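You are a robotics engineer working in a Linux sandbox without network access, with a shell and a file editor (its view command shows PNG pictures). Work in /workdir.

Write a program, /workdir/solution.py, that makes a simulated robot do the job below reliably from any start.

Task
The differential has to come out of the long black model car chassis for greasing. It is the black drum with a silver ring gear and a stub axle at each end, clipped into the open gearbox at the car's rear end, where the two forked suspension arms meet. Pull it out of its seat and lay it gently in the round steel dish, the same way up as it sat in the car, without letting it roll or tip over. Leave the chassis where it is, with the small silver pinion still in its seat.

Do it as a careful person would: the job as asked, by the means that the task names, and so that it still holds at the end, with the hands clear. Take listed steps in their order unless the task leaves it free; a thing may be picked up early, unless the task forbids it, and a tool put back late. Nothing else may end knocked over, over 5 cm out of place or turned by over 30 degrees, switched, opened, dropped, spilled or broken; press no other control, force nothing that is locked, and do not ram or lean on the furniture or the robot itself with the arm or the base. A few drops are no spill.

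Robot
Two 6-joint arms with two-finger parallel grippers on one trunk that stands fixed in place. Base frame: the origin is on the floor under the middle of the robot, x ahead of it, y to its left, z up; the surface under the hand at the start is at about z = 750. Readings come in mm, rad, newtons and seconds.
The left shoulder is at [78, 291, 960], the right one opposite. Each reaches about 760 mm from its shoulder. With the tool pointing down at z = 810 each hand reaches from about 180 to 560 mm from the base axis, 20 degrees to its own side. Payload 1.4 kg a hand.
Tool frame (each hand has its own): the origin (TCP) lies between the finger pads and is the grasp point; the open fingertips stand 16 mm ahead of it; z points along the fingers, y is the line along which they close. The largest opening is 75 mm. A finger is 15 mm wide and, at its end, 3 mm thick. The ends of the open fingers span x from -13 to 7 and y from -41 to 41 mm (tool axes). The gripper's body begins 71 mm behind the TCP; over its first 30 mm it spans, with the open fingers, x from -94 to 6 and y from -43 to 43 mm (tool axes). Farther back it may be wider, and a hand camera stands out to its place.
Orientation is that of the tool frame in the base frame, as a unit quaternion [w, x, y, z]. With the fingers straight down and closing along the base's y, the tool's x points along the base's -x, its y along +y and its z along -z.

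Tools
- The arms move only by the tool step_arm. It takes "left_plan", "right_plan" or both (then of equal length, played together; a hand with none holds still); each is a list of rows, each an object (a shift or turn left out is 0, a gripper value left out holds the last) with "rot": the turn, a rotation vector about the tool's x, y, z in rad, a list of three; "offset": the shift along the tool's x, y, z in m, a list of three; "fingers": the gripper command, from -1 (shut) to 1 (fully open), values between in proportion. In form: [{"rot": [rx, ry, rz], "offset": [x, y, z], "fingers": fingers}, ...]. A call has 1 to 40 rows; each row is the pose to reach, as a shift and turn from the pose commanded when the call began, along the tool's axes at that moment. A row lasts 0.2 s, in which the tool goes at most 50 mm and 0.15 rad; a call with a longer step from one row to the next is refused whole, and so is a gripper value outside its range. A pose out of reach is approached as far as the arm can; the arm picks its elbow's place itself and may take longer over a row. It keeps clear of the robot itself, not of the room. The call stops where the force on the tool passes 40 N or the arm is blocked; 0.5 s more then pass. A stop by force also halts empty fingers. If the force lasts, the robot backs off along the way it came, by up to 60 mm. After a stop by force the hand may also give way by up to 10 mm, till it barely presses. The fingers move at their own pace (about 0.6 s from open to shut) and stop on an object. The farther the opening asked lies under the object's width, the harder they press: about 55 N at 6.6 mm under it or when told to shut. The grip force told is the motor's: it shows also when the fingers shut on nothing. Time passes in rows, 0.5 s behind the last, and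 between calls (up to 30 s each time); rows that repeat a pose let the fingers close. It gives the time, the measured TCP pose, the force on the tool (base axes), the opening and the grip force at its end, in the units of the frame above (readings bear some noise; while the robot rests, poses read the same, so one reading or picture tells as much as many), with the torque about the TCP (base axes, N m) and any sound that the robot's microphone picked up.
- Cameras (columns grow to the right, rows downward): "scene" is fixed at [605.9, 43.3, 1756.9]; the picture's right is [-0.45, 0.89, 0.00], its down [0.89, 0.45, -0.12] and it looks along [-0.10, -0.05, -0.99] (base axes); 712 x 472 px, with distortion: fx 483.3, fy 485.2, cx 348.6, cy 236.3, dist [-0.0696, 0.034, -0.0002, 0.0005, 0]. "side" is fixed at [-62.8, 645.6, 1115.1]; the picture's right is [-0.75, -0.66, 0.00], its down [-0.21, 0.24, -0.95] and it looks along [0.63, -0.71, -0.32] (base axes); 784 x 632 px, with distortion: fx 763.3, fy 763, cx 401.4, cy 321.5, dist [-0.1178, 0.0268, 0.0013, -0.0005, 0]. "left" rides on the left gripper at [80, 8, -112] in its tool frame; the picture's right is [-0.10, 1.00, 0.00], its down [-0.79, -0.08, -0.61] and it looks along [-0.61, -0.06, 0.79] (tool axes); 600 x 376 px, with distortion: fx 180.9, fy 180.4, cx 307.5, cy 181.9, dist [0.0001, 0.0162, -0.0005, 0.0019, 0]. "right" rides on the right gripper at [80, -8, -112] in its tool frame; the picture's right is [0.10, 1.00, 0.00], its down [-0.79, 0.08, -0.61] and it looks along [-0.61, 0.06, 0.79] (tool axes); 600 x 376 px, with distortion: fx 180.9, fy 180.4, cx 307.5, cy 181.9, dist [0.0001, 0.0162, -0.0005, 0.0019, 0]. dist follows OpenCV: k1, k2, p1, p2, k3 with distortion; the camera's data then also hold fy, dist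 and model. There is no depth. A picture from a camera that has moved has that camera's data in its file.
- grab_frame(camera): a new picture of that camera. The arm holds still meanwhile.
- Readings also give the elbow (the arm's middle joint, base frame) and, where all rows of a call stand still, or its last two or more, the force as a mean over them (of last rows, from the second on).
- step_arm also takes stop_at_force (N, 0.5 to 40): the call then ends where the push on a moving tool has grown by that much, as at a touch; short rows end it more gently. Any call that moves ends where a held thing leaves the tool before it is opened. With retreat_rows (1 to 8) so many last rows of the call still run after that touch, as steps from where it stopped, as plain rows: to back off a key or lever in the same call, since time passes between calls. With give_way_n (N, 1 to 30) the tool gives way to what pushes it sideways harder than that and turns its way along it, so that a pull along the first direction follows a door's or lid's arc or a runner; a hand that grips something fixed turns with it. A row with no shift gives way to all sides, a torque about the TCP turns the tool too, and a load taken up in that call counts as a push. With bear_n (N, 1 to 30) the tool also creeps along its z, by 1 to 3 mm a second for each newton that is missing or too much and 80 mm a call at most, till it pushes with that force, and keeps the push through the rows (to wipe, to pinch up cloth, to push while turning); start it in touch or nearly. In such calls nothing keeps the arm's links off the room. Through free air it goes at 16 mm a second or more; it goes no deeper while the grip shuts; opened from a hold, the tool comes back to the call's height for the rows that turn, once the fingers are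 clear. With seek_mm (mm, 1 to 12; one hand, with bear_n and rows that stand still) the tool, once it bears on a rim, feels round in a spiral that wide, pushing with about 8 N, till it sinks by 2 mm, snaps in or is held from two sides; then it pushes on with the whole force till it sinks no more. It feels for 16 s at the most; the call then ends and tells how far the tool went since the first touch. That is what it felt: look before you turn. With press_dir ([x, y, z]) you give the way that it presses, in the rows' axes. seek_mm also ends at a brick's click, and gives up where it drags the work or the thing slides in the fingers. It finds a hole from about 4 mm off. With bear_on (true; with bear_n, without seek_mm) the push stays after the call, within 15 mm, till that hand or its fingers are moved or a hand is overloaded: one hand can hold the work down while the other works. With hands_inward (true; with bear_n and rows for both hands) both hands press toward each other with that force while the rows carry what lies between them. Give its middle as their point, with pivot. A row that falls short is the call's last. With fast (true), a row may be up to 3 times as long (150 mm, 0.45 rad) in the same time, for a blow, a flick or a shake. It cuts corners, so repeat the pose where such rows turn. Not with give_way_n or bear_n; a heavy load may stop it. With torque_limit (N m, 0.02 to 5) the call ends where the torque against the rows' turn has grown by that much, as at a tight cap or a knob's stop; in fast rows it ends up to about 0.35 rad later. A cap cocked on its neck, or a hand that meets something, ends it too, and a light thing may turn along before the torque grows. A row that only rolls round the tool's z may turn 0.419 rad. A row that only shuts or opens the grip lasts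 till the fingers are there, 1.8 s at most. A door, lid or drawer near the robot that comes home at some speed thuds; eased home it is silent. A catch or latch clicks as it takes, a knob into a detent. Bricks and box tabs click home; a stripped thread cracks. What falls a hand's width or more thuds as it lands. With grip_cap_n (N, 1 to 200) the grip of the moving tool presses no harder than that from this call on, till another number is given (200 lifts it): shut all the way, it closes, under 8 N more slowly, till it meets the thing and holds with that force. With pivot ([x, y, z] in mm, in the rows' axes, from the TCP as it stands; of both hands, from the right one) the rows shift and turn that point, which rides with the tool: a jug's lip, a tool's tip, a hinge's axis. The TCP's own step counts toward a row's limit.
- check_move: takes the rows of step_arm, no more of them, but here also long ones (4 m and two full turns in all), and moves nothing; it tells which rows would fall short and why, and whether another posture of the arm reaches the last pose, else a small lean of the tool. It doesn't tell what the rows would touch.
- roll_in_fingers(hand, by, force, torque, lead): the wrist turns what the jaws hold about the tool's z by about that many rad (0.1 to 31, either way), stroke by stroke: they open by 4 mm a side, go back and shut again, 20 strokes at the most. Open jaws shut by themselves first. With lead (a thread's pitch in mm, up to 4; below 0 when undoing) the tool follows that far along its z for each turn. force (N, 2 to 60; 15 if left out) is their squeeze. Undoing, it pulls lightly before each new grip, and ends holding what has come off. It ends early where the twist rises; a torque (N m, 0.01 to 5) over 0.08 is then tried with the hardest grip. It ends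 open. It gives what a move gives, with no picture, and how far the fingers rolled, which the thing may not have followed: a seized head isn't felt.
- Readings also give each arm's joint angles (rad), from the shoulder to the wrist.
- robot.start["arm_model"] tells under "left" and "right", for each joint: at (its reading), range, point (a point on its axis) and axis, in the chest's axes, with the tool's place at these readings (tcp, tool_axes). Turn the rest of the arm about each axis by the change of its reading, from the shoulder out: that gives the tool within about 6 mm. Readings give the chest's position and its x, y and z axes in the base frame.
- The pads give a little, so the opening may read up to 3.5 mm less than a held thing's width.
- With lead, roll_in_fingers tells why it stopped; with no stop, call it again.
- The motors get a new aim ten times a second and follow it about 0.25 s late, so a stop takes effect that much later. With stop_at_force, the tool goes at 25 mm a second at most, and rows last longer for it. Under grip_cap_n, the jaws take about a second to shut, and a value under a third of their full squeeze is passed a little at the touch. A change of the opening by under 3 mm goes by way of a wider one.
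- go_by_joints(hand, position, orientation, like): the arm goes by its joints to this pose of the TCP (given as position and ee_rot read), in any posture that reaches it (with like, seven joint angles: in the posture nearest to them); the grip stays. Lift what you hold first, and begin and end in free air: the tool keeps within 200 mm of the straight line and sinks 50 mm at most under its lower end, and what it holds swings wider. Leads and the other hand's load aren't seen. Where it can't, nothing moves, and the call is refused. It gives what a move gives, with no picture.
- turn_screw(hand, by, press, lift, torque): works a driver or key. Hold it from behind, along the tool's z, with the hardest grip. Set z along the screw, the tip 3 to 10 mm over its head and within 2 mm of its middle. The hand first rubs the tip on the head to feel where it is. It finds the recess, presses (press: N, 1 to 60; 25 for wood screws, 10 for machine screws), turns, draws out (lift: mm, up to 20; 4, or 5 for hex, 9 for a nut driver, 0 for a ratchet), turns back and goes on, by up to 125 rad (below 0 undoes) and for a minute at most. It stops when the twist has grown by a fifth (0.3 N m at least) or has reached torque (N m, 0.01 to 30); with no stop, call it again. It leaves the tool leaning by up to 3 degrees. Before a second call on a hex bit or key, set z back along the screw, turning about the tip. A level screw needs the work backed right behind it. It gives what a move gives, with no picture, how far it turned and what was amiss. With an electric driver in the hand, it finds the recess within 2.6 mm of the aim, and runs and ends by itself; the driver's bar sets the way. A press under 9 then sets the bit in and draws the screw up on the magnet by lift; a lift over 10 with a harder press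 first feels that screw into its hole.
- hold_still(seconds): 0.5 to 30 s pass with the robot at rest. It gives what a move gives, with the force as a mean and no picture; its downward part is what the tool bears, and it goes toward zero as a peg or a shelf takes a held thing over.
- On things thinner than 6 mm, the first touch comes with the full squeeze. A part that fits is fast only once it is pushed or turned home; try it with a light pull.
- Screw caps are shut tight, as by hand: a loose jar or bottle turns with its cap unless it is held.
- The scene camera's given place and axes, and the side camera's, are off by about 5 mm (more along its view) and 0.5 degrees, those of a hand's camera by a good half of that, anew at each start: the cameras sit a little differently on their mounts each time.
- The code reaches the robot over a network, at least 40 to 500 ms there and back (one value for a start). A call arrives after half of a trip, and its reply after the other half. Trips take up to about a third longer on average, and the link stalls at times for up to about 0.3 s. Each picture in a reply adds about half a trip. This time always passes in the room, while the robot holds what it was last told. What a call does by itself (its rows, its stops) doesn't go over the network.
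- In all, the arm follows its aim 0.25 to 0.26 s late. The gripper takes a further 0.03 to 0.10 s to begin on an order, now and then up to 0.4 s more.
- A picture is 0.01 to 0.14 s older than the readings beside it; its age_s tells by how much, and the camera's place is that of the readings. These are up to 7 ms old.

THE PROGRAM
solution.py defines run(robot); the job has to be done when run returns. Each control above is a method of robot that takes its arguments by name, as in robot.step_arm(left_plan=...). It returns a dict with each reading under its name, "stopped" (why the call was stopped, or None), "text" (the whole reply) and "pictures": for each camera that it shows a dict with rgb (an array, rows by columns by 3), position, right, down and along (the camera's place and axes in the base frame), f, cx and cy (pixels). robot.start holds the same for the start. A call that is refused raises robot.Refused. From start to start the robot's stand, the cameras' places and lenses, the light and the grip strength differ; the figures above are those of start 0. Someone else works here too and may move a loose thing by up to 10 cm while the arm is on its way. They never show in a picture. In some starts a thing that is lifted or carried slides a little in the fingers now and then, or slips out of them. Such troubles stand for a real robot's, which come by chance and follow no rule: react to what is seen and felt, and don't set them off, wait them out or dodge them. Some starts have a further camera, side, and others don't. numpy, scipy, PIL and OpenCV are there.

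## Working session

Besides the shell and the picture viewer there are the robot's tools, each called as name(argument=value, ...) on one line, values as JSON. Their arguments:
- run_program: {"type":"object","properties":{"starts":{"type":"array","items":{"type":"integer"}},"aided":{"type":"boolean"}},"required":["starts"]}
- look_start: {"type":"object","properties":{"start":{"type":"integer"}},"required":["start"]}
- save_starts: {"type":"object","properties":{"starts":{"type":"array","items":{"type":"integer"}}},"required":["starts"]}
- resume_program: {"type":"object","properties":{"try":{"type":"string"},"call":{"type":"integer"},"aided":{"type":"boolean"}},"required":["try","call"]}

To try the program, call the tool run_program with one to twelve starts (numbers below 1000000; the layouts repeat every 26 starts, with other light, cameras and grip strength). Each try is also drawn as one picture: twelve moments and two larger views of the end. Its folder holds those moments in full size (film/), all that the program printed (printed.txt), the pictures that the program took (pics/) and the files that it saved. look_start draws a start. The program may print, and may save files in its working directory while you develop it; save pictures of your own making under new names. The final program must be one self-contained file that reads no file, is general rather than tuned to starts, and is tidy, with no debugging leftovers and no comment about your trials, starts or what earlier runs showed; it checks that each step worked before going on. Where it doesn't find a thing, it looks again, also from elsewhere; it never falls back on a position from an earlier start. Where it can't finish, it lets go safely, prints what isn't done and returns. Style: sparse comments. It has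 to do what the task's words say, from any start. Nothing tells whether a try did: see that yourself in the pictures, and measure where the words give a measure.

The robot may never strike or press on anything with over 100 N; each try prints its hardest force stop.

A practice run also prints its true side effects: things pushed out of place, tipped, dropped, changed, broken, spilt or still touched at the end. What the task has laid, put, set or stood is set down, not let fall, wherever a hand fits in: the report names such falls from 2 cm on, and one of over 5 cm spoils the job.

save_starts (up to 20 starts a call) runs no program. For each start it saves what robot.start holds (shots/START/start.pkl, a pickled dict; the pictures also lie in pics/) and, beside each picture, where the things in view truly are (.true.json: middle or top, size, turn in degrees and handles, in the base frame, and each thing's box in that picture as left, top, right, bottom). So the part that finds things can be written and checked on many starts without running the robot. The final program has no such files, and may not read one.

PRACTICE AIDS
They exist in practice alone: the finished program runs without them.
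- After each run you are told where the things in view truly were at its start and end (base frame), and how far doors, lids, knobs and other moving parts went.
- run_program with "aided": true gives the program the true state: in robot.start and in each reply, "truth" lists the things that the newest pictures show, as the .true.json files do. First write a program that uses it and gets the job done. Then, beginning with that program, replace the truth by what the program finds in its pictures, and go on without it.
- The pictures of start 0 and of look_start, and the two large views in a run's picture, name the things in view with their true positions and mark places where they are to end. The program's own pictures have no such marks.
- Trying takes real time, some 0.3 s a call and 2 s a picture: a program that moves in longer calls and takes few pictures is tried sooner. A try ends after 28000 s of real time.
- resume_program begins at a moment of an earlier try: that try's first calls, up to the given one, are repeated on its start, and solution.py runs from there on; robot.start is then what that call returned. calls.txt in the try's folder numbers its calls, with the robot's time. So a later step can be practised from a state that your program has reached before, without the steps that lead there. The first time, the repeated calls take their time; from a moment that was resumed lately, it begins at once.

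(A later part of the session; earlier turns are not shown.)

run_program(starts=[1,2], aided=true)

```text
start 1: the program ran to its end; ended at 49 s after 41 calls; force stops 0; side effects: crown gear is still touched; picture: runs/009_start1/film.png
truly, at the start (base frame, mm): model car chassis middle [592.0, 20.0, 766.0], turned -90.0 degrees; steel parts dish middle [280.0, 200.0, 760.0], turned -90.0 degrees; steel washer middle [298.0, 222.0, 755.0], turned -90.0 degrees; steel washer middle [277.0, 226.0, 755.0], turned -50.0 degrees; right suspension arm middle [402.0, -29.0, 779.0], turned to -0.0 degrees (shut 0.0, open 22.0); left suspension arm middle [403.0, 67.0, 777.0], turned to -0.0 degrees (shut 0.0, open 22.0); differential middle [406.0, 22.0, 782.0], turned -90.0 degrees; crown gear middle [406.0, 25.0, 782.0], turned to -0.0 degrees (shut 0.0, open 360.0); pinion shaft middle [431.0, 21.0, 782.0], turned to -0.0 degrees (shut 0.0, open 360.0); pinion in its bearings middle [432.0, 21.0, 782.0], turned -90.0 degrees; small screwdriver middle [486.0, 364.0, 758.0], turned 7.0 degrees; 2 mm black hex key middle [550.0, 125.0, 751.0], turned -102.0 degrees; 3 mm silver hex key middle [462.0, 409.0, 751.0], turned -10.0 degrees; white cap middle [560.0, 311.0, 758.0], turned 39.0 degrees; thread lock tube middle [579.0, 288.0, 756.0], turned 39.0 degrees; drive shaft middle [478.0, -340.0, 753.0], turned -94.0 degrees
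truly, at the end (base frame, mm): model car chassis middle [592.0, 20.0, 766.0], turned -90.0 degrees; steel parts dish middle [280.0, 200.0, 760.0], turned -90.0 degrees; differential middle [406.0, 23.0, 794.0], turned -91.0 degrees; crown gear middle [406.0, 26.0, 794.0], turned to -2.2 degrees (shut 0.0, open 360.0); pinion shaft middle [431.0, 21.0, 782.0], turned to 0.1 degrees (shut 0.0, open 360.0); pinion in its bearings middle [432.0, 21.0, 782.0], turned -90.0 degrees; left suspension arm middle [403.0, 67.0, 777.0], turned to -0.0 degrees (shut 0.0, open 22.0); right suspension arm middle [402.0, -28.0, 779.0], turned to -0.0 degrees (shut 0.0, open 22.0); 2 mm black hex key middle [550.0, 125.0, 751.0], turned -102.0 degrees; steel washer middle [298.0, 222.0, 755.0], turned -90.0 degrees; steel washer middle [277.0, 226.0, 755.0], turned -50.0 degrees; drive cup middle [654.0, 182.0, 756.0], turned 47.0 degrees; drive shaft middle [478.0, -340.0, 753.0], turned -94.0 degrees; thread lock tube middle [579.0, 288.0, 756.0], turned 39.0 degrees; white cap middle [560.0, 311.0, 758.0], turned 39.0 degrees; drive shaft middle [500.0, -340.0, 753.0], turned -84.0 degrees
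truly, parts that move: right suspension arm turns from 0 (shut) to 22 (open) degrees: -0 at the start, -0 to -0 on the way, -0 at the end; left suspension arm turns from 0 (shut) to 22 (open) degrees: -0 at the start, -0 to -0 on the way, -0 at the end; crown gear turns from 0 (shut) to 360 (open) degrees: -0 at the start, -2.5 to 2.6 on the way, -2.2 at the end; pinion shaft turns from 0 (shut) to 360 (open) degrees: -0 at the start, -0 to 0.1 on the way, 0.1 at the end; parts scale tare button slides from 0 (shut) to 2 (open) mm: -0 at the start, -0 to -0 on the way, -0 at the end
5.7 cal left 0.97 [-0.0, 0.1, 0.2, 1.5, 0.2, 2.3] 
7.8 cal right 0.98 [0.1, -0.1, -0.2, 0.3, 1.0, -0.8] 
10.2 found 0.84 [0.0, 0.0, 0.0, 412.0, 20.0, 782.0] [270 184 771] 
13.2 car right 286 286 [-52.8, -29.3, 104.4] [-0.8, 1.1, -0.3, -4.5, -1.2, 0.4] 
18.1 car left 269 269 [3.7, -0.8, 84.7] [-2.3, 2.1, 0.9, -9.9, -2.6, 3.7] 
19.5 car left 266 266 [-2.3, -4.3, 58.5] [-0.2, 0.2, 0.2, 0.8, 2.3, 1.1] 
20.8 car left 212 212 [-3.5, -2.3, 32.8] [-0.1, 0.1, 0.1, 0.9, 1.5, 0.2] 
22.1 car left 207 207 [-3.3, -0.3, 26.1] [0.2, -0.1, 0.0, 0.1, 0.2, 0.3] 
23.6 car left 201 201 [-2.6, -0.2, 19.0] [-0.0, 0.0, -0.0, 0.3, 0.1, -0.1] 
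25.1 car left 187 187 [-3.7, 1.1, 8.8] [0.1, -0.0, -0.1, -0.3, 0.0, -0.0] 
27.4 car left 196 196 [-2.9, 1.1, 8.2] [0.0, 0.0, -0.0, -0.2, -0.3, -0.1] 
27.4 GRIP 61.3 [0.3, 0.3, 0.4, -0.1, 1.2, -2.5] 
29.3 car right 142 142 [-62.3, -32.5, 30.5] [-0.3, 0.1, -0.0, -0.9, 1.4, 0.2] 
31.1 car right 121 123 [-48.9, -8.0, 20.2] [0.3, -0.3, -0.0, 0.7, 0.1, 0.7] 
35.3 PRESS [-0.5, 0.5, -0.1, -2.0, 0.9, -8.7] 
37.6 !! ['heard: pop'] None
37.6 pull 0.8 
39.0 pull 1.1 
40.4 pull 3.2 
42.2 pull 8.6 
48.5 !! ['right hand out of reach, approached as far as the arm can: row 4 (row 4: joint 3 at its end (1 is at the shoulder); short by 3.0 mm and 0.0 rad)'] None
Not done: the right arm stopped: out of reach

start 2: the program ran to its end; ended at 69 s after 52 calls; force stops 0; side effects: crown gear is still touched; picture: runs/009_start2/film.png
truly, at the start (base frame, mm): model car chassis middle [642.0, 20.0, 766.0], turned -90.0 degrees; steel parts dish middle [330.0, 200.0, 760.0], turned -90.0 degrees; steel washer middle [327.0, 226.0, 755.0], turned -50.0 degrees; steel washer middle [348.0, 222.0, 755.0], turned -90.0 degrees; right suspension arm middle [452.0, -29.0, 779.0], turned to -0.0 degrees (shut 0.0, open 22.0); left suspension arm middle [453.0, 67.0, 777.0], turned to -0.0 degrees (shut 0.0, open 22.0); differential middle [456.0, 22.0, 782.0], turned -90.0 degrees; crown gear middle [456.0, 25.0, 782.0], turned to -0.0 degrees (shut 0.0, open 360.0); pinion shaft middle [481.0, 21.0, 782.0], turned to -0.0 degrees (shut 0.0, open 360.0); pinion in its bearings middle [482.0, 21.0, 782.0], turned -90.0 degrees; small screwdriver middle [536.0, 364.0, 758.0], turned 7.0 degrees; 2 mm black hex key middle [600.0, 125.0, 751.0], turned -102.0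 degrees; 3 mm silver hex key middle [512.0, 409.0, 751.0], turned -10.0 degrees; white cap middle [610.0, 311.0, 758.0], turned 39.0 degrees; drive shaft middle [528.0, -340.0, 753.0], turned -94.0 degrees; wheel nut middle [465.0, -415.0, 780.0], turned -70.0 degrees
truly, at the end (base frame, mm): model car chassis middle [642.0, 19.0, 766.0], turned -90.0 degrees; steel parts dish middle [330.0, 200.0, 760.0], turned -90.0 degrees; differential middle [338.0, 204.0, 797.0], turned -90.0 degrees; crown gear middle [338.0, 207.0, 797.0], turned to 4.9 degrees (shut 0.0, open 360.0); steel washer middle [327.0, 226.0, 755.0], turned -50.0 degrees; steel washer middle [348.0, 222.0, 755.0], turned -90.0 degrees; right suspension arm middle [452.0, -30.0, 779.0], turned to -0.0 degrees (shut 0.0, open 22.0); left suspension arm middle [452.0, 66.0, 777.0], turned to -0.0 degrees (shut 0.0, open 22.0); pinion shaft middle [481.0, 19.0, 782.0], turned to -1.0 degrees (shut 0.0, open 360.0); pinion in its bearings middle [482.0, 19.0, 782.0], turned -90.0 degrees; small screwdriver middle [536.0, 364.0, 758.0], turned 7.0 degrees; 3 mm silver hex key middle [512.0, 409.0, 751.0], turned -10.0 degrees; 2 mm black hex key middle [600.0, 125.0, 751.0], turned -102.0 degrees; white cap middle [610.0, 311.0, 758.0], turned 39.0 degrees; thread lock tube middle [629.0, 288.0, 756.0], turned 39.0 degrees; drive shaft middle [528.0, -340.0, 753.0], turned -94.0 degrees
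truly, parts that move: right suspension arm turns from 0 (shut) to 22 (open) degrees: -0 at the start, -0 to -0 on the way, -0 at the end; left suspension arm turns from 0 (shut) to 22 (open) degrees: -0 at the start, -0 to -0 on the way, -0 at the end; crown gear turns from 0 (shut) to 360 (open) degrees: -0 at the start, -1.2 to 4.9 on the way, 4.9 at the end; pinion shaft turns from 0 (shut) to 360 (open) degrees: -0 at the start, -1 to -0 on the way, -1 at the end; parts scale tare button slides from 0 (shut) to 2 (open) mm: -0 at the start, -0 to -0 on the way, -0 at the end
5.9 cal left 0.99 [0.1, 0.1, 0.2, -1.0, -1.0, -1.0] 
8.2 cal right 0.99 [-0.1, -0.1, -0.2, -0.9, 3.1, -1.2] 
10.9 found 0.89 [0.0, 0.0, 0.0, 460.0, 32.0, 782.0] [356 178 771] 
14.5 car right 55 239 [-49.2, -29.4, 79.4] [2.3, -2.5, -0.1, -6.0, 2.2, 23.8] 
20.2 car left 7 264 [2.8, 26.6, 78.3] [-3.5, -5.4, 0.8, 0.6, -34.0, 13.3] 
22.4 car left 238 238 [3.3, 3.2, 45.6] [-0.5, 0.3, -0.0, -5.6, -0.4, 2.6] 
23.9 car left 214 214 [-0.8, 0.9, 30.6] [-0.1, 0.1, 0.0, -2.0, 0.8, 1.5] 
25.6 car left 208 208 [-2.7, 0.8, 26.5] [0.1, 0.0, 0.0, -0.4, -0.3, -0.1] 
27.4 car left 208 208 [-0.7, -1.8, 23.4] [-0.1, 0.2, 0.1, -0.9, 0.8, -0.0] 
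29.1 car left 204 204 [-1.5, -2.4, 21.4] [-0.0, -0.1, -0.0, -0.1, 0.5, -0.5] 
30.7 car left 197 197 [-4.0, -0.9, 18.9] [0.1, 0.0, 0.2, 0.4, 1.3, -0.0] 
32.6 car left 191 191 [-4.1, -1.1, 11.5] [-0.1, -0.1, -0.1, -0.2, 1.0, -0.5] 
34.9 car left 200 200 [-4.3, 1.3, 11.2] [0.1, 0.1, 0.4, -0.2, -1.8, -0.3] 
34.9 GRIP 61.2 [0.3, 0.6, -0.3, -1.6, 1.3, 0.5] 
37.1 car right 121 121 [-59.4, -25.4, 28.7] [-0.3, 0.1, 0.1, -4.6, -2.5, 1.1] 
39.1 car right 114 118 [-44.8, -8.4, 19.2] [0.3, 0.1, 0.0, -2.0, 0.1, -0.9] 
43.8 PRESS [-0.0, 0.7, -0.1, -2.6, -0.9, -9.3] 
46.4 pull 1.0 
47.9 !! ['heard: pop'] None
47.9 pull 1.2 
49.5 pull 3.5 
51.0 pull 4.9 
52.5 pull 8.8 
61.1 car left 137 222 [-12.8, 7.7, 45.4] [0.1, -0.2, -0.1, 3.9, -2.6, 2.3] 
65.5 dish 0.72 80 [16.2, -7.6, 59.0] [0.6, -0.8, -0.0, -21.8, 9.5, -5.1] 
68.1 dish 0.45 5 [32.1, 10.6, 32.4] [-0.1, 0.1, 0.0, -33.9, -11.5, 8.1] 
Not done: the left camera lost the dish
```

```bash
cd /workdir/dev; ls -la . ../runs; cat mk.py; cat p0_head.py; cat p1_vision.py
```

```text
.:
total 84592
drwxr-xr-x 2 agent agent     4096 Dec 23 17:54 .
drwxr-xr-x 7 agent agent     4096 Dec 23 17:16 ..
-rw-r--r-- 1 agent agent     1696 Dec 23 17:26 S0.npy
-rw-r--r-- 1 agent agent     1696 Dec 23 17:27 S1.npy
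-rw-r--r-- 1 agent agent  2045380 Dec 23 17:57 a.png
-rw-r--r-- 1 agent agent  2304040 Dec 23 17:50 b.png
-rw-r--r-- 1 agent agent  4065974 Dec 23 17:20 ba0.pkl
-rw-r--r-- 1 agent agent     4592 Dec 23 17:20 ba0.py
-rw-r--r-- 1 agent agent     3841 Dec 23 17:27 ba1.py
-rw-r--r-- 1 agent agent     3495 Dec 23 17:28 ba2.py
-rw-r--r-- 1 agent agent     3322 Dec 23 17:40 base1.py
-rw-r--r-- 1 agent agent   908126 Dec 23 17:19 c.png
-rw-r--r-- 1 agent agent     3110 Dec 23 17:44 coll.py
-rw-r--r-- 1 agent agent     2084 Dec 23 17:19 common.py
-rw-r--r-- 1 agent agent     1266 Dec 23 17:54 dbg.py
-rw-r--r-- 1 agent agent     1731 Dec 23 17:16 explore_base.py
-rw-r--r-- 1 agent agent      416 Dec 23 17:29 fingers.npy
-rw-r--r-- 1 agent agent     1380 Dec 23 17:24 kin.py
-rw-r--r-- 1 agent agent     1000 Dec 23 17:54 mk.py
-rw-r--r-- 1 agent agent      312 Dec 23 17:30 mk1.py
-rw-r--r-- 1 agent agent     1291 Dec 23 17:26 model0.py
-rw-r--r-- 1 agent agent      789 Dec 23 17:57 p0_head.py
-rw-r--r-- 1 agent agent     9538 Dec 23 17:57 p1_vision.py
-rw-r--r-- 1 agent agent     5605 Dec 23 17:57 p2_arm.py
-rw-r--r-- 1 agent agent     4316 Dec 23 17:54 p3_job.py
-rw-r--r-- 1 agent agent     4430 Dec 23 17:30 proto1.py
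-rw-r--r-- 1 agent agent     1906 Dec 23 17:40 proto2.py
-rw-r--r-- 1 agent agent     3213 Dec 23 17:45 proto3.py
-rw-r--r-- 1 agent agent      972 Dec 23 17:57 t.py
-rw-r--r-- 1 agent agent     4892 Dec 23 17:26 trk.py
-rw-r--r-- 1 agent agent 77149895 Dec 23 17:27 views1.pkl
-rw-r--r-- 1 agent agent     2522 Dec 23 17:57 vis.py

../runs:
total 60
drwxr-xr-x 15 agent agent 4096 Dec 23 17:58 .
drwxr-xr-x  7 agent agent 4096 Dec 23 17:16 ..
drwxr-xr-x  4 agent agent 4096 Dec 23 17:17 002_start0
drwxr-xr-x  4 agent agent 4096 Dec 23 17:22 003_start0
drwxr-xr-x  4 agent agent 4096 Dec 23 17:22 003_start1
drwxr-xr-x  4 agent agent 4096 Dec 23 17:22 003_start2
drwxr-xr-x  4 agent agent 4096 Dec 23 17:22 003_start3
drwxr-xr-x  4 agent agent 4096 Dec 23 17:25 004_start2
drwxr-xr-x  4 agent agent 4096 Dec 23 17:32 005_start0
drwxr-xr-x  4 agent agent 4096 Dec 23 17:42 006_start1
drwxr-xr-x  4 agent agent 4096 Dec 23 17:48 007_start0
drwxr-xr-x  4 agent agent 4096 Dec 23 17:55 008_start1
drwxr-xr-x  4 agent agent 4096 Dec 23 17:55 008_start2
drwxr-xr-x  4 agent agent 4096 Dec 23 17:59 009_start1
drwxr-xr-x  4 agent agent 4096 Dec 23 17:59 009_start2
import numpy as np,sys,re,textwrap
d='/workdir/dev/'
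final='final' in sys.argv
def table(name,rows,per):
    items=['('+', '.join('%g'%(round(float(v),1)+0) for v in r)+')' for r in rows]
    return name+' = [\n'+''.join('    '+', '.join(items[i:i+per])+',\n' for i in range(0,len(items),per))+']\n'
V=np.load(d+'fingers.npy')
s=open(d+'p0_head.py').read()
s+='# Edges that stand out against the table: start, end, radius of the rod (or 0).\n'+table('CAR_EDGES',np.load(d+'S1.npy'),2)
s+="# The outlines of the left hand's fingers in the tool's frame, y from each finger's inner face.\nFINGER_EDGES = [\n"
for c in V: s+='    ['+', '.join('('+', '.join('%g'%(round(float(v),1)+0) for v in p)+')' for p in c)+'],\n'
s+=']\n\n\n'
for f in ('p1_vision.py','p2_arm.py','p3_job.py'): s+=open(d+f).read()
for a in sys.argv[1:]:
    if '=' in a: s+='\n'+a+'\n'
if final: s=''.join(l for l in s.splitlines(True) if '# DBG' not in l)
else: s+=open(d+'dbg.py').read()
open('/workdir/solution.py','w').write(s)
"""Takes the differential out of the model car and lays it in the steel dish (lengths in mm)."""
from itertools import product

import cv2
import numpy as np
from numpy.linalg import inv, norm
from scipy.ndimage import map_coordinates
from scipy.spatial.transform import Rotation

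TABLE = 750
SEAT_HEIGHT = TABLE + 32
DISH_RADIUS, DISH_HEIGHT = 51, 21
OPEN, FINGERTIP = 75, 16
JOINT_STIFFNESS = 1000 * np.array([80, 80, 80, 80, 10, 10, 10])  # N mm / rad

# The car's shape, from the middle of the seated differential: x to the nose, y left, z up.
SILHOUETTE = [(-61, 57), (36, 57), (36, 90), (266, 90), (294, 66), (303, 28), (438, 17), (438, -18),
              (303, -33), (294, -68), (266, -93), (36, -93), (36, -60), (-61, -60)]
WINDOW = [(152, 17), (212, 17), (212, -23), (152, -23)]
def pose(rot=None, at=(0, 0, 0)):
    T = np.eye(4)
    T[:3, 3] = at
    if rot is not None:
        T[:3, :3] = rot
    return T


def shift(x, y, z):
    return pose(at=(x, y, z))


def turn(axis, degrees):
    return pose(Rotation.from_euler(axis, degrees, degrees=True).as_matrix())


def apply(T, points):
    return np.asarray(points, float) @ T[:3, :3].T + T[:3, 3]


def twist(x):
    return pose(Rotation.from_rotvec(x[:3]).as_matrix(), x[3:6])


def untwist(T):
    return np.r_[Rotation.from_matrix(T[:3, :3]).as_rotvec(), T[:3, 3]]


def unit(v):
    return v / (norm(v, axis=-1, keepdims=True) + 1e-9)


class View:
    """A picture with its camera's pose T."""

    def __init__(self, picture):
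        self.lens = picture
        axes = np.array([picture['right'], picture['down'], picture['along']], float).T
        self.T = pose(Rotation.from_matrix(axes).as_matrix(), picture['position'])
        self.grey = cv2.GaussianBlur(picture['rgb'].astype(np.float32).mean(2), (0, 0), 0.6)
        self.white = np.percentile(self.grey, 70)
        self.hidden = np.zeros(self.grey.shape, bool)

    def hide(self, points):
        """Ignores the part of the picture that the hull of these points (camera frame) covers."""
        mask = np.zeros(self.grey.shape, np.uint8)
        cv2.fillConvexPoly(mask, cv2.convexHull(np.round(self.pixels(points)).astype(np.int32)), 1)
        self.hidden |= cv2.dilate(mask, np.ones((5, 5))) > 0

    def pixels(self, points):
        c = self.lens
        depth = np.maximum(points[..., 2], 1)
        x, y = np.clip(points[..., 0] / depth, -2, 2), np.clip(points[..., 1] / depth, -2, 2)
        k1, k2, p1, p2, k3 = c['dist']
        r = x * x + y * y
        gain = 1 + k1 * r + k2 * r ** 2 + k3 * r ** 3
        return np.stack([c['f'] * (x * gain + 2 * p1 * x * y + p2 * (r + 2 * x * x)) + c['cx'],
                         c['fy'] * (y * gain + p1 * (r + 2 * y * y) + 2 * p2 * x * y) + c['cy']], -1)

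    def read(self, uv):
        return map_coordinates(np.where(self.hidden, np.nan, self.grey), [uv[..., 1], uv[..., 0]], order=1, cval=np.nan)

    def plan(self, frame, xs, ys):
        """The picture laid onto the xy plane of a frame; NaN where it shows nothing."""
        X, Y = np.meshgrid(xs, ys)
        return self.read(self.pixels(apply(inv(self.T) @ frame, np.dstack([X, Y, 0 * X])))) / self.white


def edge_points(segments, spacing=2.5):
    """Rows of point, direction and rod radius along segments (start, end, rod radius)."""
    rows = []
    for s in np.asarray(segments, float):
        length = norm(s[3:6] - s[:3])
        trim = min(1.5, length / 3)
        way = (s[3:6] - s[:3]) / length
        for d in np.linspace(trim, length - trim, max(2, int((length - 2 * trim) / spacing) + 1)):
            rows.append(np.r_[s[:3] + d * way, way, s[6]])
    return np.array(rows)


def outline(view, T, model):
    """Pixels and outward normals of a model's edges; T is the model in the camera."""
    points, ways = apply(T, model[:, :3]), model[:, 3:6] @ T[:3, :3].T
    along = unit(view.pixels(points + ways) - view.pixels(points))
    return view.pixels(points + unit(np.cross(ways, points)) * model[:, 6:]), along[:, ::-1] * [1, -1]


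def profiles(view, uv, normals, reach):
    steps = np.arange(-reach - 2, reach + 2.01, 0.5)
    values = view.read(uv[:, None] + normals[:, None] * steps[None, :, None])
    return steps[4:-4], np.nan_to_num(values), ~np.isnan(values).any(1)


def dark_edges(view, uv, normals, reach, contrast=0.55):
    """The steps from a dark thing to the bright table that lie nearest to an outline."""
    steps, values, ok = profiles(view, uv, normals, reach)
    inside, outside = values[:, :-8], values[:, 8:]
    valid = (inside < contrast * outside) & (outside > 0.3 * view.white)
    score = valid * (values[:, 5:-3] - values[:, 3:-5]) * np.exp(-0.5 * (steps / reach) ** 2)
    best, rows = score.argmax(1), np.arange(len(uv))
    ok &= (score[rows, best] > 0.05 * view.white) & (best > 0) & (best < len(steps) - 1)
    rise = np.maximum(np.diff(values[rows[:, None], best[:, None] + np.arange(9)]), 0) ** 2
    fine = rise @ (np.arange(8) - 3.5) / 2 / (rise.sum(1) + 1e-9)
    return uv + normals * (steps[best] + fine)[:, None], ok


def finger_edges(view, uv, normals, reach):
    return dark_edges(view, uv, normals, reach, 0.7)


def rim_edges(view, uv, normals, reach):
    """The outermost clear steps, of either sign, near an outline with the table outside."""
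    steps, values, ok = profiles(view, uv, normals, reach)
    slope = np.abs(values[:, 5:-3] - values[:, 3:-5])
    peak = np.zeros(slope.shape, bool)
    peak[:, 1:-1] = (slope[:, 1:-1] >= slope[:, :-2]) & (slope[:, 1:-1] > slope[:, 2:])
    peak &= slope > np.maximum(0.5 * slope.max(1, keepdims=True), 0.025 * view.white)
    best = len(steps) - 1 - peak[:, ::-1].argmax(1)
    ok &= peak.any(1) & (values[:, -1] > 0.3 * view.white)
    return uv + normals * steps[best][:, None], ok


def fit(view, guess, model, find, reaches, spread):
    """Robust fit of a model's pose in the camera; also gives which edge points agree."""
    x = np.zeros(7)  # turn, shift and the picture's edge bias
    prior = np.diag(1 / np.r_[spread, 0.3] ** 2)
    for reach in reaches:
        uv, normals = outline(view, guess @ twist(x), model)
        found, ok = find(view, uv, normals, reach)

        def misfit(x):
            return ((outline(view, guess @ twist(x), model)[0] - found) * normals).sum(1) + x[6]

        r = misfit(x)
        J = np.stack([(misfit(x + e) - r) / e.sum() for e in np.diag([1e-4] * 3 + [1e-2] * 4)], 1)
        dx = np.zeros(7)
        for scale in (0.6, 0.3, 0.2, 0.2):
            w = 2 * ok / (1 + ((r + J @ dx) / (scale * reach)) ** 2) ** 2
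            dx = -np.linalg.solve(J.T @ (J * w[:, None]) + prior, J.T @ (w * r) + prior @ x)
        x = x + dx
    return guess @ twist(x), ok & (np.abs(misfit(x)) < 0.8)


def snap(view, guess, model, span=20):
    """The likeliest poses of a dark model, from a search over turns, distances and picture shifts."""
    level = np.log(np.clip(view.grey / view.white, 0.15, 0.7))
    slopes = np.gradient(cv2.GaussianBlur(level, (0, 0), 2))
    gy, gx = [np.pad(g * ~view.hidden, 4 * span)[::2, ::2].copy() for g in slopes]
    size, found = 2 * span + 1, []
    for angles in product((-4, 0, 4), (-4, 0, 4), (-6, -3, 0, 3, 6)):
        for scale in (0.86, 0.93, 1, 1.07, 1.14):
            T = guess @ twist(np.r_[np.radians(angles), 0, 0, 0])
            T[:3, 3] *= scale
            uv, normals = outline(view, T, model)
            cells = np.round(uv / 2).astype(int) + span
            keep = np.unique(cells[:, 0] // 2 * 4096 + cells[:, 1] // 2, return_index=True)[1]
            keep = keep[((cells[keep] >= 0) & (cells[keep] <= np.subtract(gx.shape[::-1], size))).all(1)]
            score = np.zeros((size, size), np.float32)
            for (u, v), (nu, nv) in zip(cells[keep].tolist(), normals[keep].tolist()):
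                score += nu * gx[v:v + size, u:u + size] + nv * gy[v:v + size, u:u + size]
            _, top, _, at = cv2.minMaxLoc(score / np.sqrt(len(keep) + 1))
            found.append((top, shift(*(2 * np.subtract(at, span) * T[2, 3] / view.lens['f']), 0) @ T))
    return [T for _, T in sorted(found, key=lambda f: -f[0])[:8]]


def search_chassis(view):
    """The seat's frame from the chassis's silhouette anywhere on the table, or None."""
    cell, half = 4, 80
    xs, ys = np.arange(-50, 1250, cell), np.arange(-700, 700, cell)
    dark = np.clip((0.55 - view.plan(shift(0, 0, TABLE + 10), xs, ys)) / 0.3, 0, 1)
    dark = np.nan_to_num(dark, nan=0.5).astype(np.float32)
    best = (0.5, None)
    for yaw in range(-60, 61, 3):
        frame = turn('z', yaw) @ shift(-190, 0, 0)
        shape = np.zeros((2 * half + 1,) * 2, np.uint8)
        for corners, value in ((SILHOUETTE, 1), (WINDOW, 0)):
            corners = apply(frame, np.c_[corners, np.zeros(len(corners))])[:, :2] / cell + half
            cv2.fillPoly(shape, [np.round(corners).astype(np.int32)], value)
        inner = shape - cv2.erode(shape, np.ones((9, 9)))
        outer = cv2.dilate(shape, np.ones((9, 9))) - shape
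        kernel = (inner / inner.sum() - outer / outer.sum()).astype(np.float32)
        _, score, _, (i, j) = cv2.minMaxLoc(cv2.filter2D(dark, -1, kernel))
        if score > best[0]:
            best = score, shift(xs[i], ys[j], SEAT_HEIGHT) @ frame
    return best[1], best[0]


def search_dish(view, height):
    """The middle of the dish's rim, from the best circle of its size on the table, or None."""
    cell = 2
    xs, ys = np.arange(120, 760, cell), np.arange(-200, 700, cell)
    plan = view.plan(shift(0, 0, height), xs, ys)
    level = cv2.GaussianBlur(np.log(np.maximum(plan, 0.25)), (0, 0), 0.8)
    gy, gx = np.nan_to_num(np.gradient(level))
    # Edge directions as doubled angles, so that either sign of contrast counts.
    field = (gx + 1j * gy) ** 2 / (gx ** 2 + gy ** 2 + 0.03 ** 2)
    spots = np.add.outer(1j * np.arange(-32, 33), np.arange(-32, 33)) * cell
    best = (0.0, None)
    for radius in DISH_RADIUS * np.array([0.92, 0.96, 1, 1.04, 1.08]):
        ring = np.exp(-0.5 * ((np.abs(spots) - radius) / 1.5) ** 2)
        ring = ring / ring.sum() * np.exp(2j * np.angle(spots))
        score = cv2.filter2D(field.real, -1, ring.real) + cv2.filter2D(field.imag, -1, ring.imag)
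        _, top, _, (i, j) = cv2.minMaxLoc(score)
        if top > best[0]:
            best = top, np.array([xs[i], ys[j], height])
    return best[1], best[0]
```

```bash
cd /workdir/dev; cat p2_arm.py; cat p3_job.py; cat dbg.py; cat vis.py; cat common.py
```

```text
DOWN = turn('y', 180)
CAR = edge_points(CAR_EDGES)
RIM = np.array([[DISH_RADIUS * np.cos(a), DISH_RADIUS * np.sin(a), 0, np.sin(a), -np.cos(a), 0, 0]
                for a in np.radians(np.arange(0, 360, 3))])


class Trouble(Exception):
    """A step didn't work."""


class Arm:
    """One arm. Poses are in the frame of its own readings, which is a little off the room's."""

    def __init__(self, robot, side):
        self.robot, self.side = robot, side
        self.model = robot.start['arm_model'][side]
        self.take(robot.start)
        self.aim = self.pose
        self.told_mount = self.mount = inv(self.pose) @ View(robot.start['pictures'][side]).T

    def take(self, reading):
        w, x, y, z = reading[self.side + '_ee_rot']
        self.pose = pose(Rotation.from_quat([x, y, z, w]).as_matrix(), reading[self.side + '_position'])
        self.gap = reading[self.side + '_finger_gap']
        self.joints = np.array(reading[self.side + '_joint angles'])

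    def play(self, poses, gap=None, **options):
        rows = []
        for T in poses:
            x = untwist(inv(self.aim) @ T)
            rows.append({'rot': x[:3].tolist(), 'offset': (x[3:] / 1000).tolist()})
            if gap is not None:
                rows[-1]['fingers'] = float(np.clip(2 * gap / OPEN - 1, -1, 1))
        reply = self.robot.step_arm(**{self.side + '_plan': rows}, **options)
        self.take(reply)
        self.aim = poses[-1]
        if reply['stopped'] or 'out of reach' in reply['text']:
            self.aim = self.pose
            raise Trouble(f"the {self.side} arm stopped: {reply['stopped'] or 'out of reach'}")

    def move(self, target, step=30, gap=None):
        x = untwist(inv(self.aim) @ target)
        count = int(np.clip(np.ceil(max(norm(x[3:]) / step, norm(x[:3]) / 0.12)), 1, 39))
        self.play([self.aim @ twist(x * (i + 1) / count) for i in range(count)] + [target], gap)

    def steer(self, target, step=15):
        """Moves the aim by what the measured pose lacks, which makes up for the soft joints."""
        self.move(pose(target[:3, :3] @ self.pose[:3, :3].T @ self.aim[:3, :3],
                       self.aim[:3, 3] + target[:3, 3] - self.pose[:3, 3]), step)

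    def rise(self, height, step=15):
        self.move(shift(0, 0, height) @ self.aim, step)

    def grip(self, gap, **options):
        self.play([self.aim] * 5, gap, **options)

    def forward(self, joints):
        T, m = np.eye(4), self.model
        for axis, point, angle in zip(m['axis'], m['point'], joints - m['at']):
            rot = Rotation.from_rotvec(np.multiply(axis, angle)).as_matrix()
            T = T @ pose(rot, point - rot @ point)
        return T @ pose(np.transpose(m['tool_axes']), m['tcp'])

    def flex(self, force):
        """The change of aim that makes the resting fingertips exert this force and no other."""
        here, tip = self.forward(self.joints), (0, 0, FINGERTIP)
        levers = [(apply(self.forward(self.joints + e), tip) - apply(here, tip)) / 1e-4 for e in np.eye(7) * 1e-4]
        return inv(here) @ self.forward(self.joints + np.dot(levers, force) / JOINT_STIFFNESS)

    def look(self):
        view = View(self.robot.grab_frame(camera=self.side)['pictures'][self.side])
        self.pose = view.T @ inv(self.told_mount)
        view.T = self.pose @ self.mount
        for corners in self.fingers() + [list(product((-94, 6), (-55, 55), (-62, -100)))]:
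            view.hide(apply(inv(self.mount), corners))
        return view

    def fingers(self):
        outlines = [np.add(c, [0, sign * self.gap / 2, 0]) for c, sign in zip(FINGER_EDGES, (-1, 1))]
        return outlines if self.side == 'left' else [c[::-1] * [1, -1, 1] for c in outlines]

    def calibrate(self):
        """Finds how the camera sits on the hand, from the open fingers against the table."""
        model = np.vstack([edge_points(np.c_[c[:-1], c[1:], np.zeros(len(c) - 1)], 3) for c in self.fingers()])
        view = self.look()
        view.hidden[:] = False
        T, agree = fit(view, inv(self.told_mount), model, finger_edges, (8, 5, 3, 2), [0.005] * 3 + [2.5] * 3)
        note('cal', self.side, agree.mean(), fmt(inv(self.told_mount) @ inv(T)))  # DBG
        if agree.mean() < 0.6:
            return False
        self.mount = inv(T)
        return True

    def see_chassis(self, guess):
        view = self.look()
        near = inv(view.T) @ guess
        fits = [fit(view, near, CAR, dark_edges, (4, 3, 2), [0.02] * 3 + [5] * 3)]
        first = fits[0][1].sum()  # DBG
        if fits[0][1].sum() < 160:
            fits += [fit(view, T, CAR, dark_edges, (7, 5, 3, 2), [0.1] * 3 + [30] * 3) for T in snap(view, near, CAR)]
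        T, agree = max(fits, key=lambda f: f[1].sum())
        note('car', self.side, first, agree.sum(), fmt(inv(view.T @ T) @ self.pose)[3:], fmt(inv(guess) @ view.T @ T), T=T, mount=self.mount)  # DBG
        if agree.sum() < 100 or (view.T @ T)[2, 2] < np.cos(np.radians(12)):
            raise Trouble(f'the {self.side} camera lost the chassis')
        return view.T @ T

    def see_dish(self, guess):
        view = self.look()
        middle, score = search_dish(view, guess[2, 3])
        T, agree = fit(view, inv(view.T) @ pose(guess[:3, :3], middle), RIM, rim_edges, (6, 4, 3, 2),
                       [0.02, 0.02, 1e-4, 10, 10, 10])
        note('dish', round(score, 2), agree.sum(), fmt(inv(view.T @ T) @ self.pose)[3:], fmt(inv(guess) @ view.T @ T), T=T, mount=self.mount)  # DBG
        if score < 0.3 or agree.sum() < 45:
            raise Trouble('the left camera lost the dish')
        return view.T @ T


class Job:
    def __init__(self, robot):
        self.robot = robot
        self.left, self.right = Arm(robot, 'left'), Arm(robot, 'right')

    def park(self):
        self.left.move(shift(290, 330, 880) @ turn('z', 70) @ DOWN, gap=OPEN)
        self.right.move(shift(270, -200, 880) @ turn('z', -60) @ DOWN, gap=OPEN)

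    def do(self):
        left, right = self.left, self.right
        middle, score = search_dish(View(self.robot.start['pictures']['left']), TABLE + DISH_HEIGHT)
        self.park()
        left.calibrate()
        left.grip(25); left.look()  # DBG
        right.calibrate()
        right.grip(0)
        right.look()  # DBG
        seat, score = search_chassis(View(self.robot.grab_frame(camera='scene')['pictures']['scene']))
        note('found', round(score, 2), fmt(seat), middle)  # DBG

        hold = shift(-36, -1, 3) @ turn('z', 31) @ turn('y', -58) @ turn('z', -88) @ DOWN @ shift(0, 0, -FINGERTIP)
        right.move(seat @ shift(-10, -20, 90) @ hold)
        right_seat = right.see_chassis(seat)
        right.steer(right_seat @ shift(-50, -80, 30) @ hold, 25)

        grip = turn('y', -20) @ DOWN @ shift(-1, 0, -11)
        left.move(seat @ shift(0, 0, 75) @ grip, gap=69)
        seat = left.see_chassis(seat)
        for height, slack in ((45, 6), (24, 2.5), (15, 1.5), (7, 2), (0, 1.5)):
            for _ in range(5):
                left.steer(seat @ shift(0, 0, height) @ grip, 15 if height > 20 else 4)
                seat = left.see_chassis(seat)
                off = (inv(seat) @ left.pose @ inv(grip))[:3, 3]
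                if norm(off[:2] * [0.7, 1]) < slack and off[2] - height < 1.5 + height / 3:
                    break
        left.grip(0)
        seat = left.see_chassis(seat)
        held = inv(seat) @ left.pose
        note('GRIP', left.gap, fmt(held @ inv(grip)))  # DBG

        for place in ((-15, -20, 16), (0, 0, 8)):
            right.steer(right_seat @ shift(*place) @ hold)
            right_seat = right.see_chassis(right_seat)
        right.steer(right_seat @ shift(0, 0, -5) @ hold, 3)
        touch = right.aim
        ramp = [touch @ right.flex([0, 0, -f]) for f in np.linspace(0, 6, 7)]
        right.play(ramp[1:] + ramp[-1:])
        note('PRESS', fmt(inv(right_seat) @ right.pose @ inv(hold)))  # DBG

        low = left.pose[2, 3]
        left.move(left.pose)
        for _ in range(10):
            left.rise(4, 2)
            note('pull', round(left.pose[2, 3] - low, 1))  # DBG
            if left.pose[2, 3] > low + 5:
                break
        left.steer(seat @ shift(0, 0, 20) @ held, 4)
        right.play(ramp[-2::-1])
        right.steer(right_seat @ shift(-10, -10, 10) @ hold, 5)
        right.move(right_seat @ shift(-70, -110, 30) @ hold)
        left.steer(seat @ shift(0, 0, 40) @ held, 6)
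        seat = left.see_chassis(seat)

        dish = pose(seat[:3, :3], middle + (seat[:3, 3] - self.seat_guess(seat)))
        left.move(dish @ shift(0, 0, 45) @ held, 15)
        dish = left.see_dish(dish)
        lay = shift(0, 2, 0) @ turn('x', ROLL) @ held
        for height, slack in ((25, 5), (12, 2.5), (5, 2.5)):
            for _ in range(4):
                left.steer(dish @ shift(0, 0, height) @ lay, 6)
                dish = left.see_dish(dish)
                off = (inv(dish) @ left.pose @ inv(lay))[:3, 3]
                if norm(off[:2]) < slack:
                    break
        for _ in range(8):
            left.rise(-2, 1)
            note('lower', fmt(inv(dish) @ left.pose @ inv(lay))[3:], round(left.pose[2, 3] - left.aim[2, 3], 1), truth=1)  # DBG
        left.look()  # DBG
        self.robot.grab_frame(camera='side')  # DBG
        left.move(left.pose, 2)
        note('unloaded', fmt(inv(dish) @ left.pose @ inv(lay))[3:], truth=1)  # DBG
        left.grip(OPEN)
        note('opened', fmt(inv(dish) @ left.pose @ inv(lay))[3:], truth=1)  # DBG
        left.look()  # DBG
        left.rise(25, 4)
        left.rise(50)
        left.look()
        note('clear', truth=1)  # DBG
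        self.robot.hold_still(seconds=3)
        left.look()
        note('end', truth=1)  # DBG

    def seat_guess(self, seat):
        return np.r_[seat[:2, 3], SEAT_HEIGHT]


def run(robot):
    try:
        Job(robot).do()
    except (Trouble, robot.Refused) as trouble:
        print('Not done:', trouble)


import pickle
LOG = []
def fmt(T): return np.round(untwist(T) * ([57.3] * 3 + [1] * 3), 1).tolist()
def note(*a, truth=0, **k):
    r = [e for e in LOG if e['kind'] in ('step_arm', 'hold_still')]
    t = [e for e in LOG if 'truth' in e.get('reply', {})]
    extra = [(x['name'][:5], x['centre'], x.get('yaw'), x.get('tilt'), x.get('now')) for x in t[-1]['reply']['truth'] if x['name'] in ('differential', 'crown gear', 'steel parts dish')] if truth and t else ''
    print(r[-1]['reply']['clock'] if r else 0, *[round(float(x), 2) if isinstance(x, (float, np.floating)) else x for x in a], extra)
    LOG.append(dict(kind='note', a=a, **k))
class Spy:
    def __init__(s, r): s.r = r; s.start = r.start; s.Refused = r.Refused; LOG.append(dict(kind='start', reply=r.start))
    def __getattr__(s, n):
        def f(**k):
            r = getattr(s.r, n)(**k); LOG.append(dict(kind=n, args=k, reply=r))
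            if n == 'step_arm':
                odd = [l for l in r['text'].split('\n') if 'heard' in l or 'short' in l or 'reach' in l]
                if odd or r['stopped']: print(r['clock'], '!!', odd, r['stopped'])
            return r
        return f
_run = run
def run(robot):
    try: _run(Spy(robot))
    finally: pickle.dump(LOG, open('log.pkl', 'wb'))
from common import *
import time
exec(open('/workdir/dev/p0_head.py').read()+open('/workdir/dev/p1_vision.py').read())
np.set_printoptions(suppress=True,precision=1,linewidth=170)
def show(v,T,M,inl=None,r=90,k=3):
    uv,n=outline(v,T,M); c=np.median(uv,0); o=crop(v.lens['rgb'],c,r,k,0.7).copy()
    for i,p in enumerate((uv-c+r)*k):
        if abs(p).max()<3000: cv2.circle(o,tuple(int(a*16) for a in p),16,(0,255,0) if inl is None or inl[i] else (255,0,0),-1,cv2.LINE_AA,4)
    return o
a=np.arange(0,360,3)*np.pi/180
RIM=np.c_[DISH_RADIUS*np.cos(a),DISH_RADIUS*np.sin(a),0*a,np.sin(a),-np.cos(a),0*a,0*a]
CAR=edge_points(np.load('/workdir/dev/S1.npy'))
def looks(name):
    """(note, view) pairs"""
    L=runlog(name); out=[]; last=None
    for e in L:
        if e['kind']=='grab_frame': last=e
        if e['kind']=='note' and 'T' in e: out.append((e,View(last['reply']['pictures'][last['args']['camera']])))
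    return out
def full(v,T,M,inl=None,k=1.5):
    o=cv2.resize((255*(v.lens['rgb']/255.)**.7).astype(np.uint8),None,fx=k,fy=k,interpolation=cv2.INTER_CUBIC)
    uv,n=outline(v,T,M)
    if inl is None:
        q,ok=(rim_edges if M is RIM else dark_edges)(v,uv,n,2); inl=ok&(norm(q-uv,axis=1)<1)
    for i,p in enumerate((uv+.5)*k-.5):
        if abs(p).max()<3000: cv2.circle(o,tuple(int(a*16) for a in p),14,(0,255,0) if inl[i] else (255,0,0),-1,cv2.LINE_AA,4)
    return o
FE=np.load('/workdir/dev/fingers.npy')
def qp(r,side):
    w,x,y,z=r[side+'_ee_rot']; return pose(Rotation.from_quat([x,y,z,w]).as_matrix(),r[side+'_position'])
def mask(v,mount,gap,side):
    m=[1,1 if side=='left' else -1,1]
    for c,sg in zip(FE,(-1,1)): v.hide(apply(inv(mount),(c+[0,sg*gap/2,0])*m))
    v.hide(apply(inv(mount),list(product((-94,6),(-55,55),(-62,-100)))))
    return v
def oldviews():
    out=[]
    for run in ('005_start0','007_start0'):
        for e in runlog(run):
            if e['kind']=='pic' and 'T' in e and e['tag']!='up':
                v=mask(View(e['reply']['pictures'][e['cam']]),e['mount'],e['arm'][e['cam']+'_finger_gap'],e['cam']); out.append((run+e['tag'],e['cam'],v,e['T']))
    return out
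def newviews(run,kind='car'):
    out=[]
    for e in runlog(run):
        if e['kind'] in('start','step_arm'): rd=e['reply']
        if e['kind']=='grab_frame': last=e
        if e['kind']=='note' and 'T' in e and e['a'][0]==kind:
            cam=last['args']['camera']; out.append((run,cam,mask(View(last['reply']['pictures'][cam]),e['mount'],rd[cam+'_finger_gap'],cam),e['T']))
    return out
import pickle, json, glob, numpy as np, cv2
from PIL import Image
def load(i): return pickle.load(open(f'/workdir/shots/{i}/start.pkl','rb'))
def truth(i):
    d={}
    for f in sorted(glob.glob(f'/workdir/shots/{i}/pics/*.true.json')):
        for t in json.load(open(f))['things']:
            d.setdefault((t['name'],tuple(t['centre'])),t)
    return list(d.values())
def get(ts,n): return [t for t in ts if t['name']==n]
def sheet(ims,cols,name):
    h=max(i.shape[0] for i in ims); w=max(i.shape[1] for i in ims)
    rows=(len(ims)+cols-1)//cols
    S=np.zeros((rows*h,cols*w,3),np.uint8)
    for k,i in enumerate(ims):
        if i.ndim==2: i=np.dstack([i]*3)
        S[k//cols*h:k//cols*h+i.shape[0],k%cols*w:k%cols*w+i.shape[1]]=i
    Image.fromarray(S).save(name)
def project(c,P):
    P=np.atleast_2d(np.asarray(P,float))-np.asarray(c['position'])
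    z=P@np.asarray(c['along']); x=P@np.asarray(c['right'])/z; y=P@np.asarray(c['down'])/z
    k1,k2,p1,p2,k3=c['dist']; r=x*x+y*y; g=1+k1*r+k2*r*r+k3*r**3
    xd=x*g+2*p1*x*y+p2*(r+2*x*x); yd=y*g+p1*(r+2*y*y)+2*p2*x*y
    return np.stack([c['f']*xd+c['cx'],c['fy']*yd+c['cy']],-1)
def crop(im,uv,r,k,gamma=0.55):
    M=np.array([[k,0,(r-uv[0])*k],[0,k,(r-uv[1])*k]],float)
    o=cv2.warpAffine(im,M,(int(2*r*k),int(2*r*k)),flags=cv2.INTER_CUBIC)
    return (255*(o/255.)**gamma).astype(np.uint8)
def runlog(name): return pickle.load(open(glob.glob(f'/workdir/runs/{name}*/**/log.pkl',recursive=True)[0],'rb'))
def zoom(im,x0,y0,x1,y1,k,gamma=0.6,grid=20):
    M=np.array([[k,0,-x0*k],[0,k,-y0*k]],float)
    o=cv2.warpAffine(im,M,(int((x1-x0)*k),int((y1-y0)*k)),flags=cv2.INTER_CUBIC)
    o=(255*(o/255.)**gamma).astype(np.uint8)
    if grid:
        for x in range(-(-x0//grid)*grid,x1,grid):
            cv2.line(o,(int((x-x0)*k),0),(int((x-x0)*k),8),(255,0,0),1); cv2.putText(o,str(x),(int((x-x0)*k)+2,20),0,0.4,(255,0,0),1)
        for y in range(-(-y0//grid)*grid,y1,grid):
            cv2.line(o,(0,int((y-y0)*k)),(8,int((y-y0)*k)),(255,0,0),1); cv2.putText(o,str(y),(10,int((y-y0)*k)+4),0,0.4,(255,0,0),1)
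    return o
```

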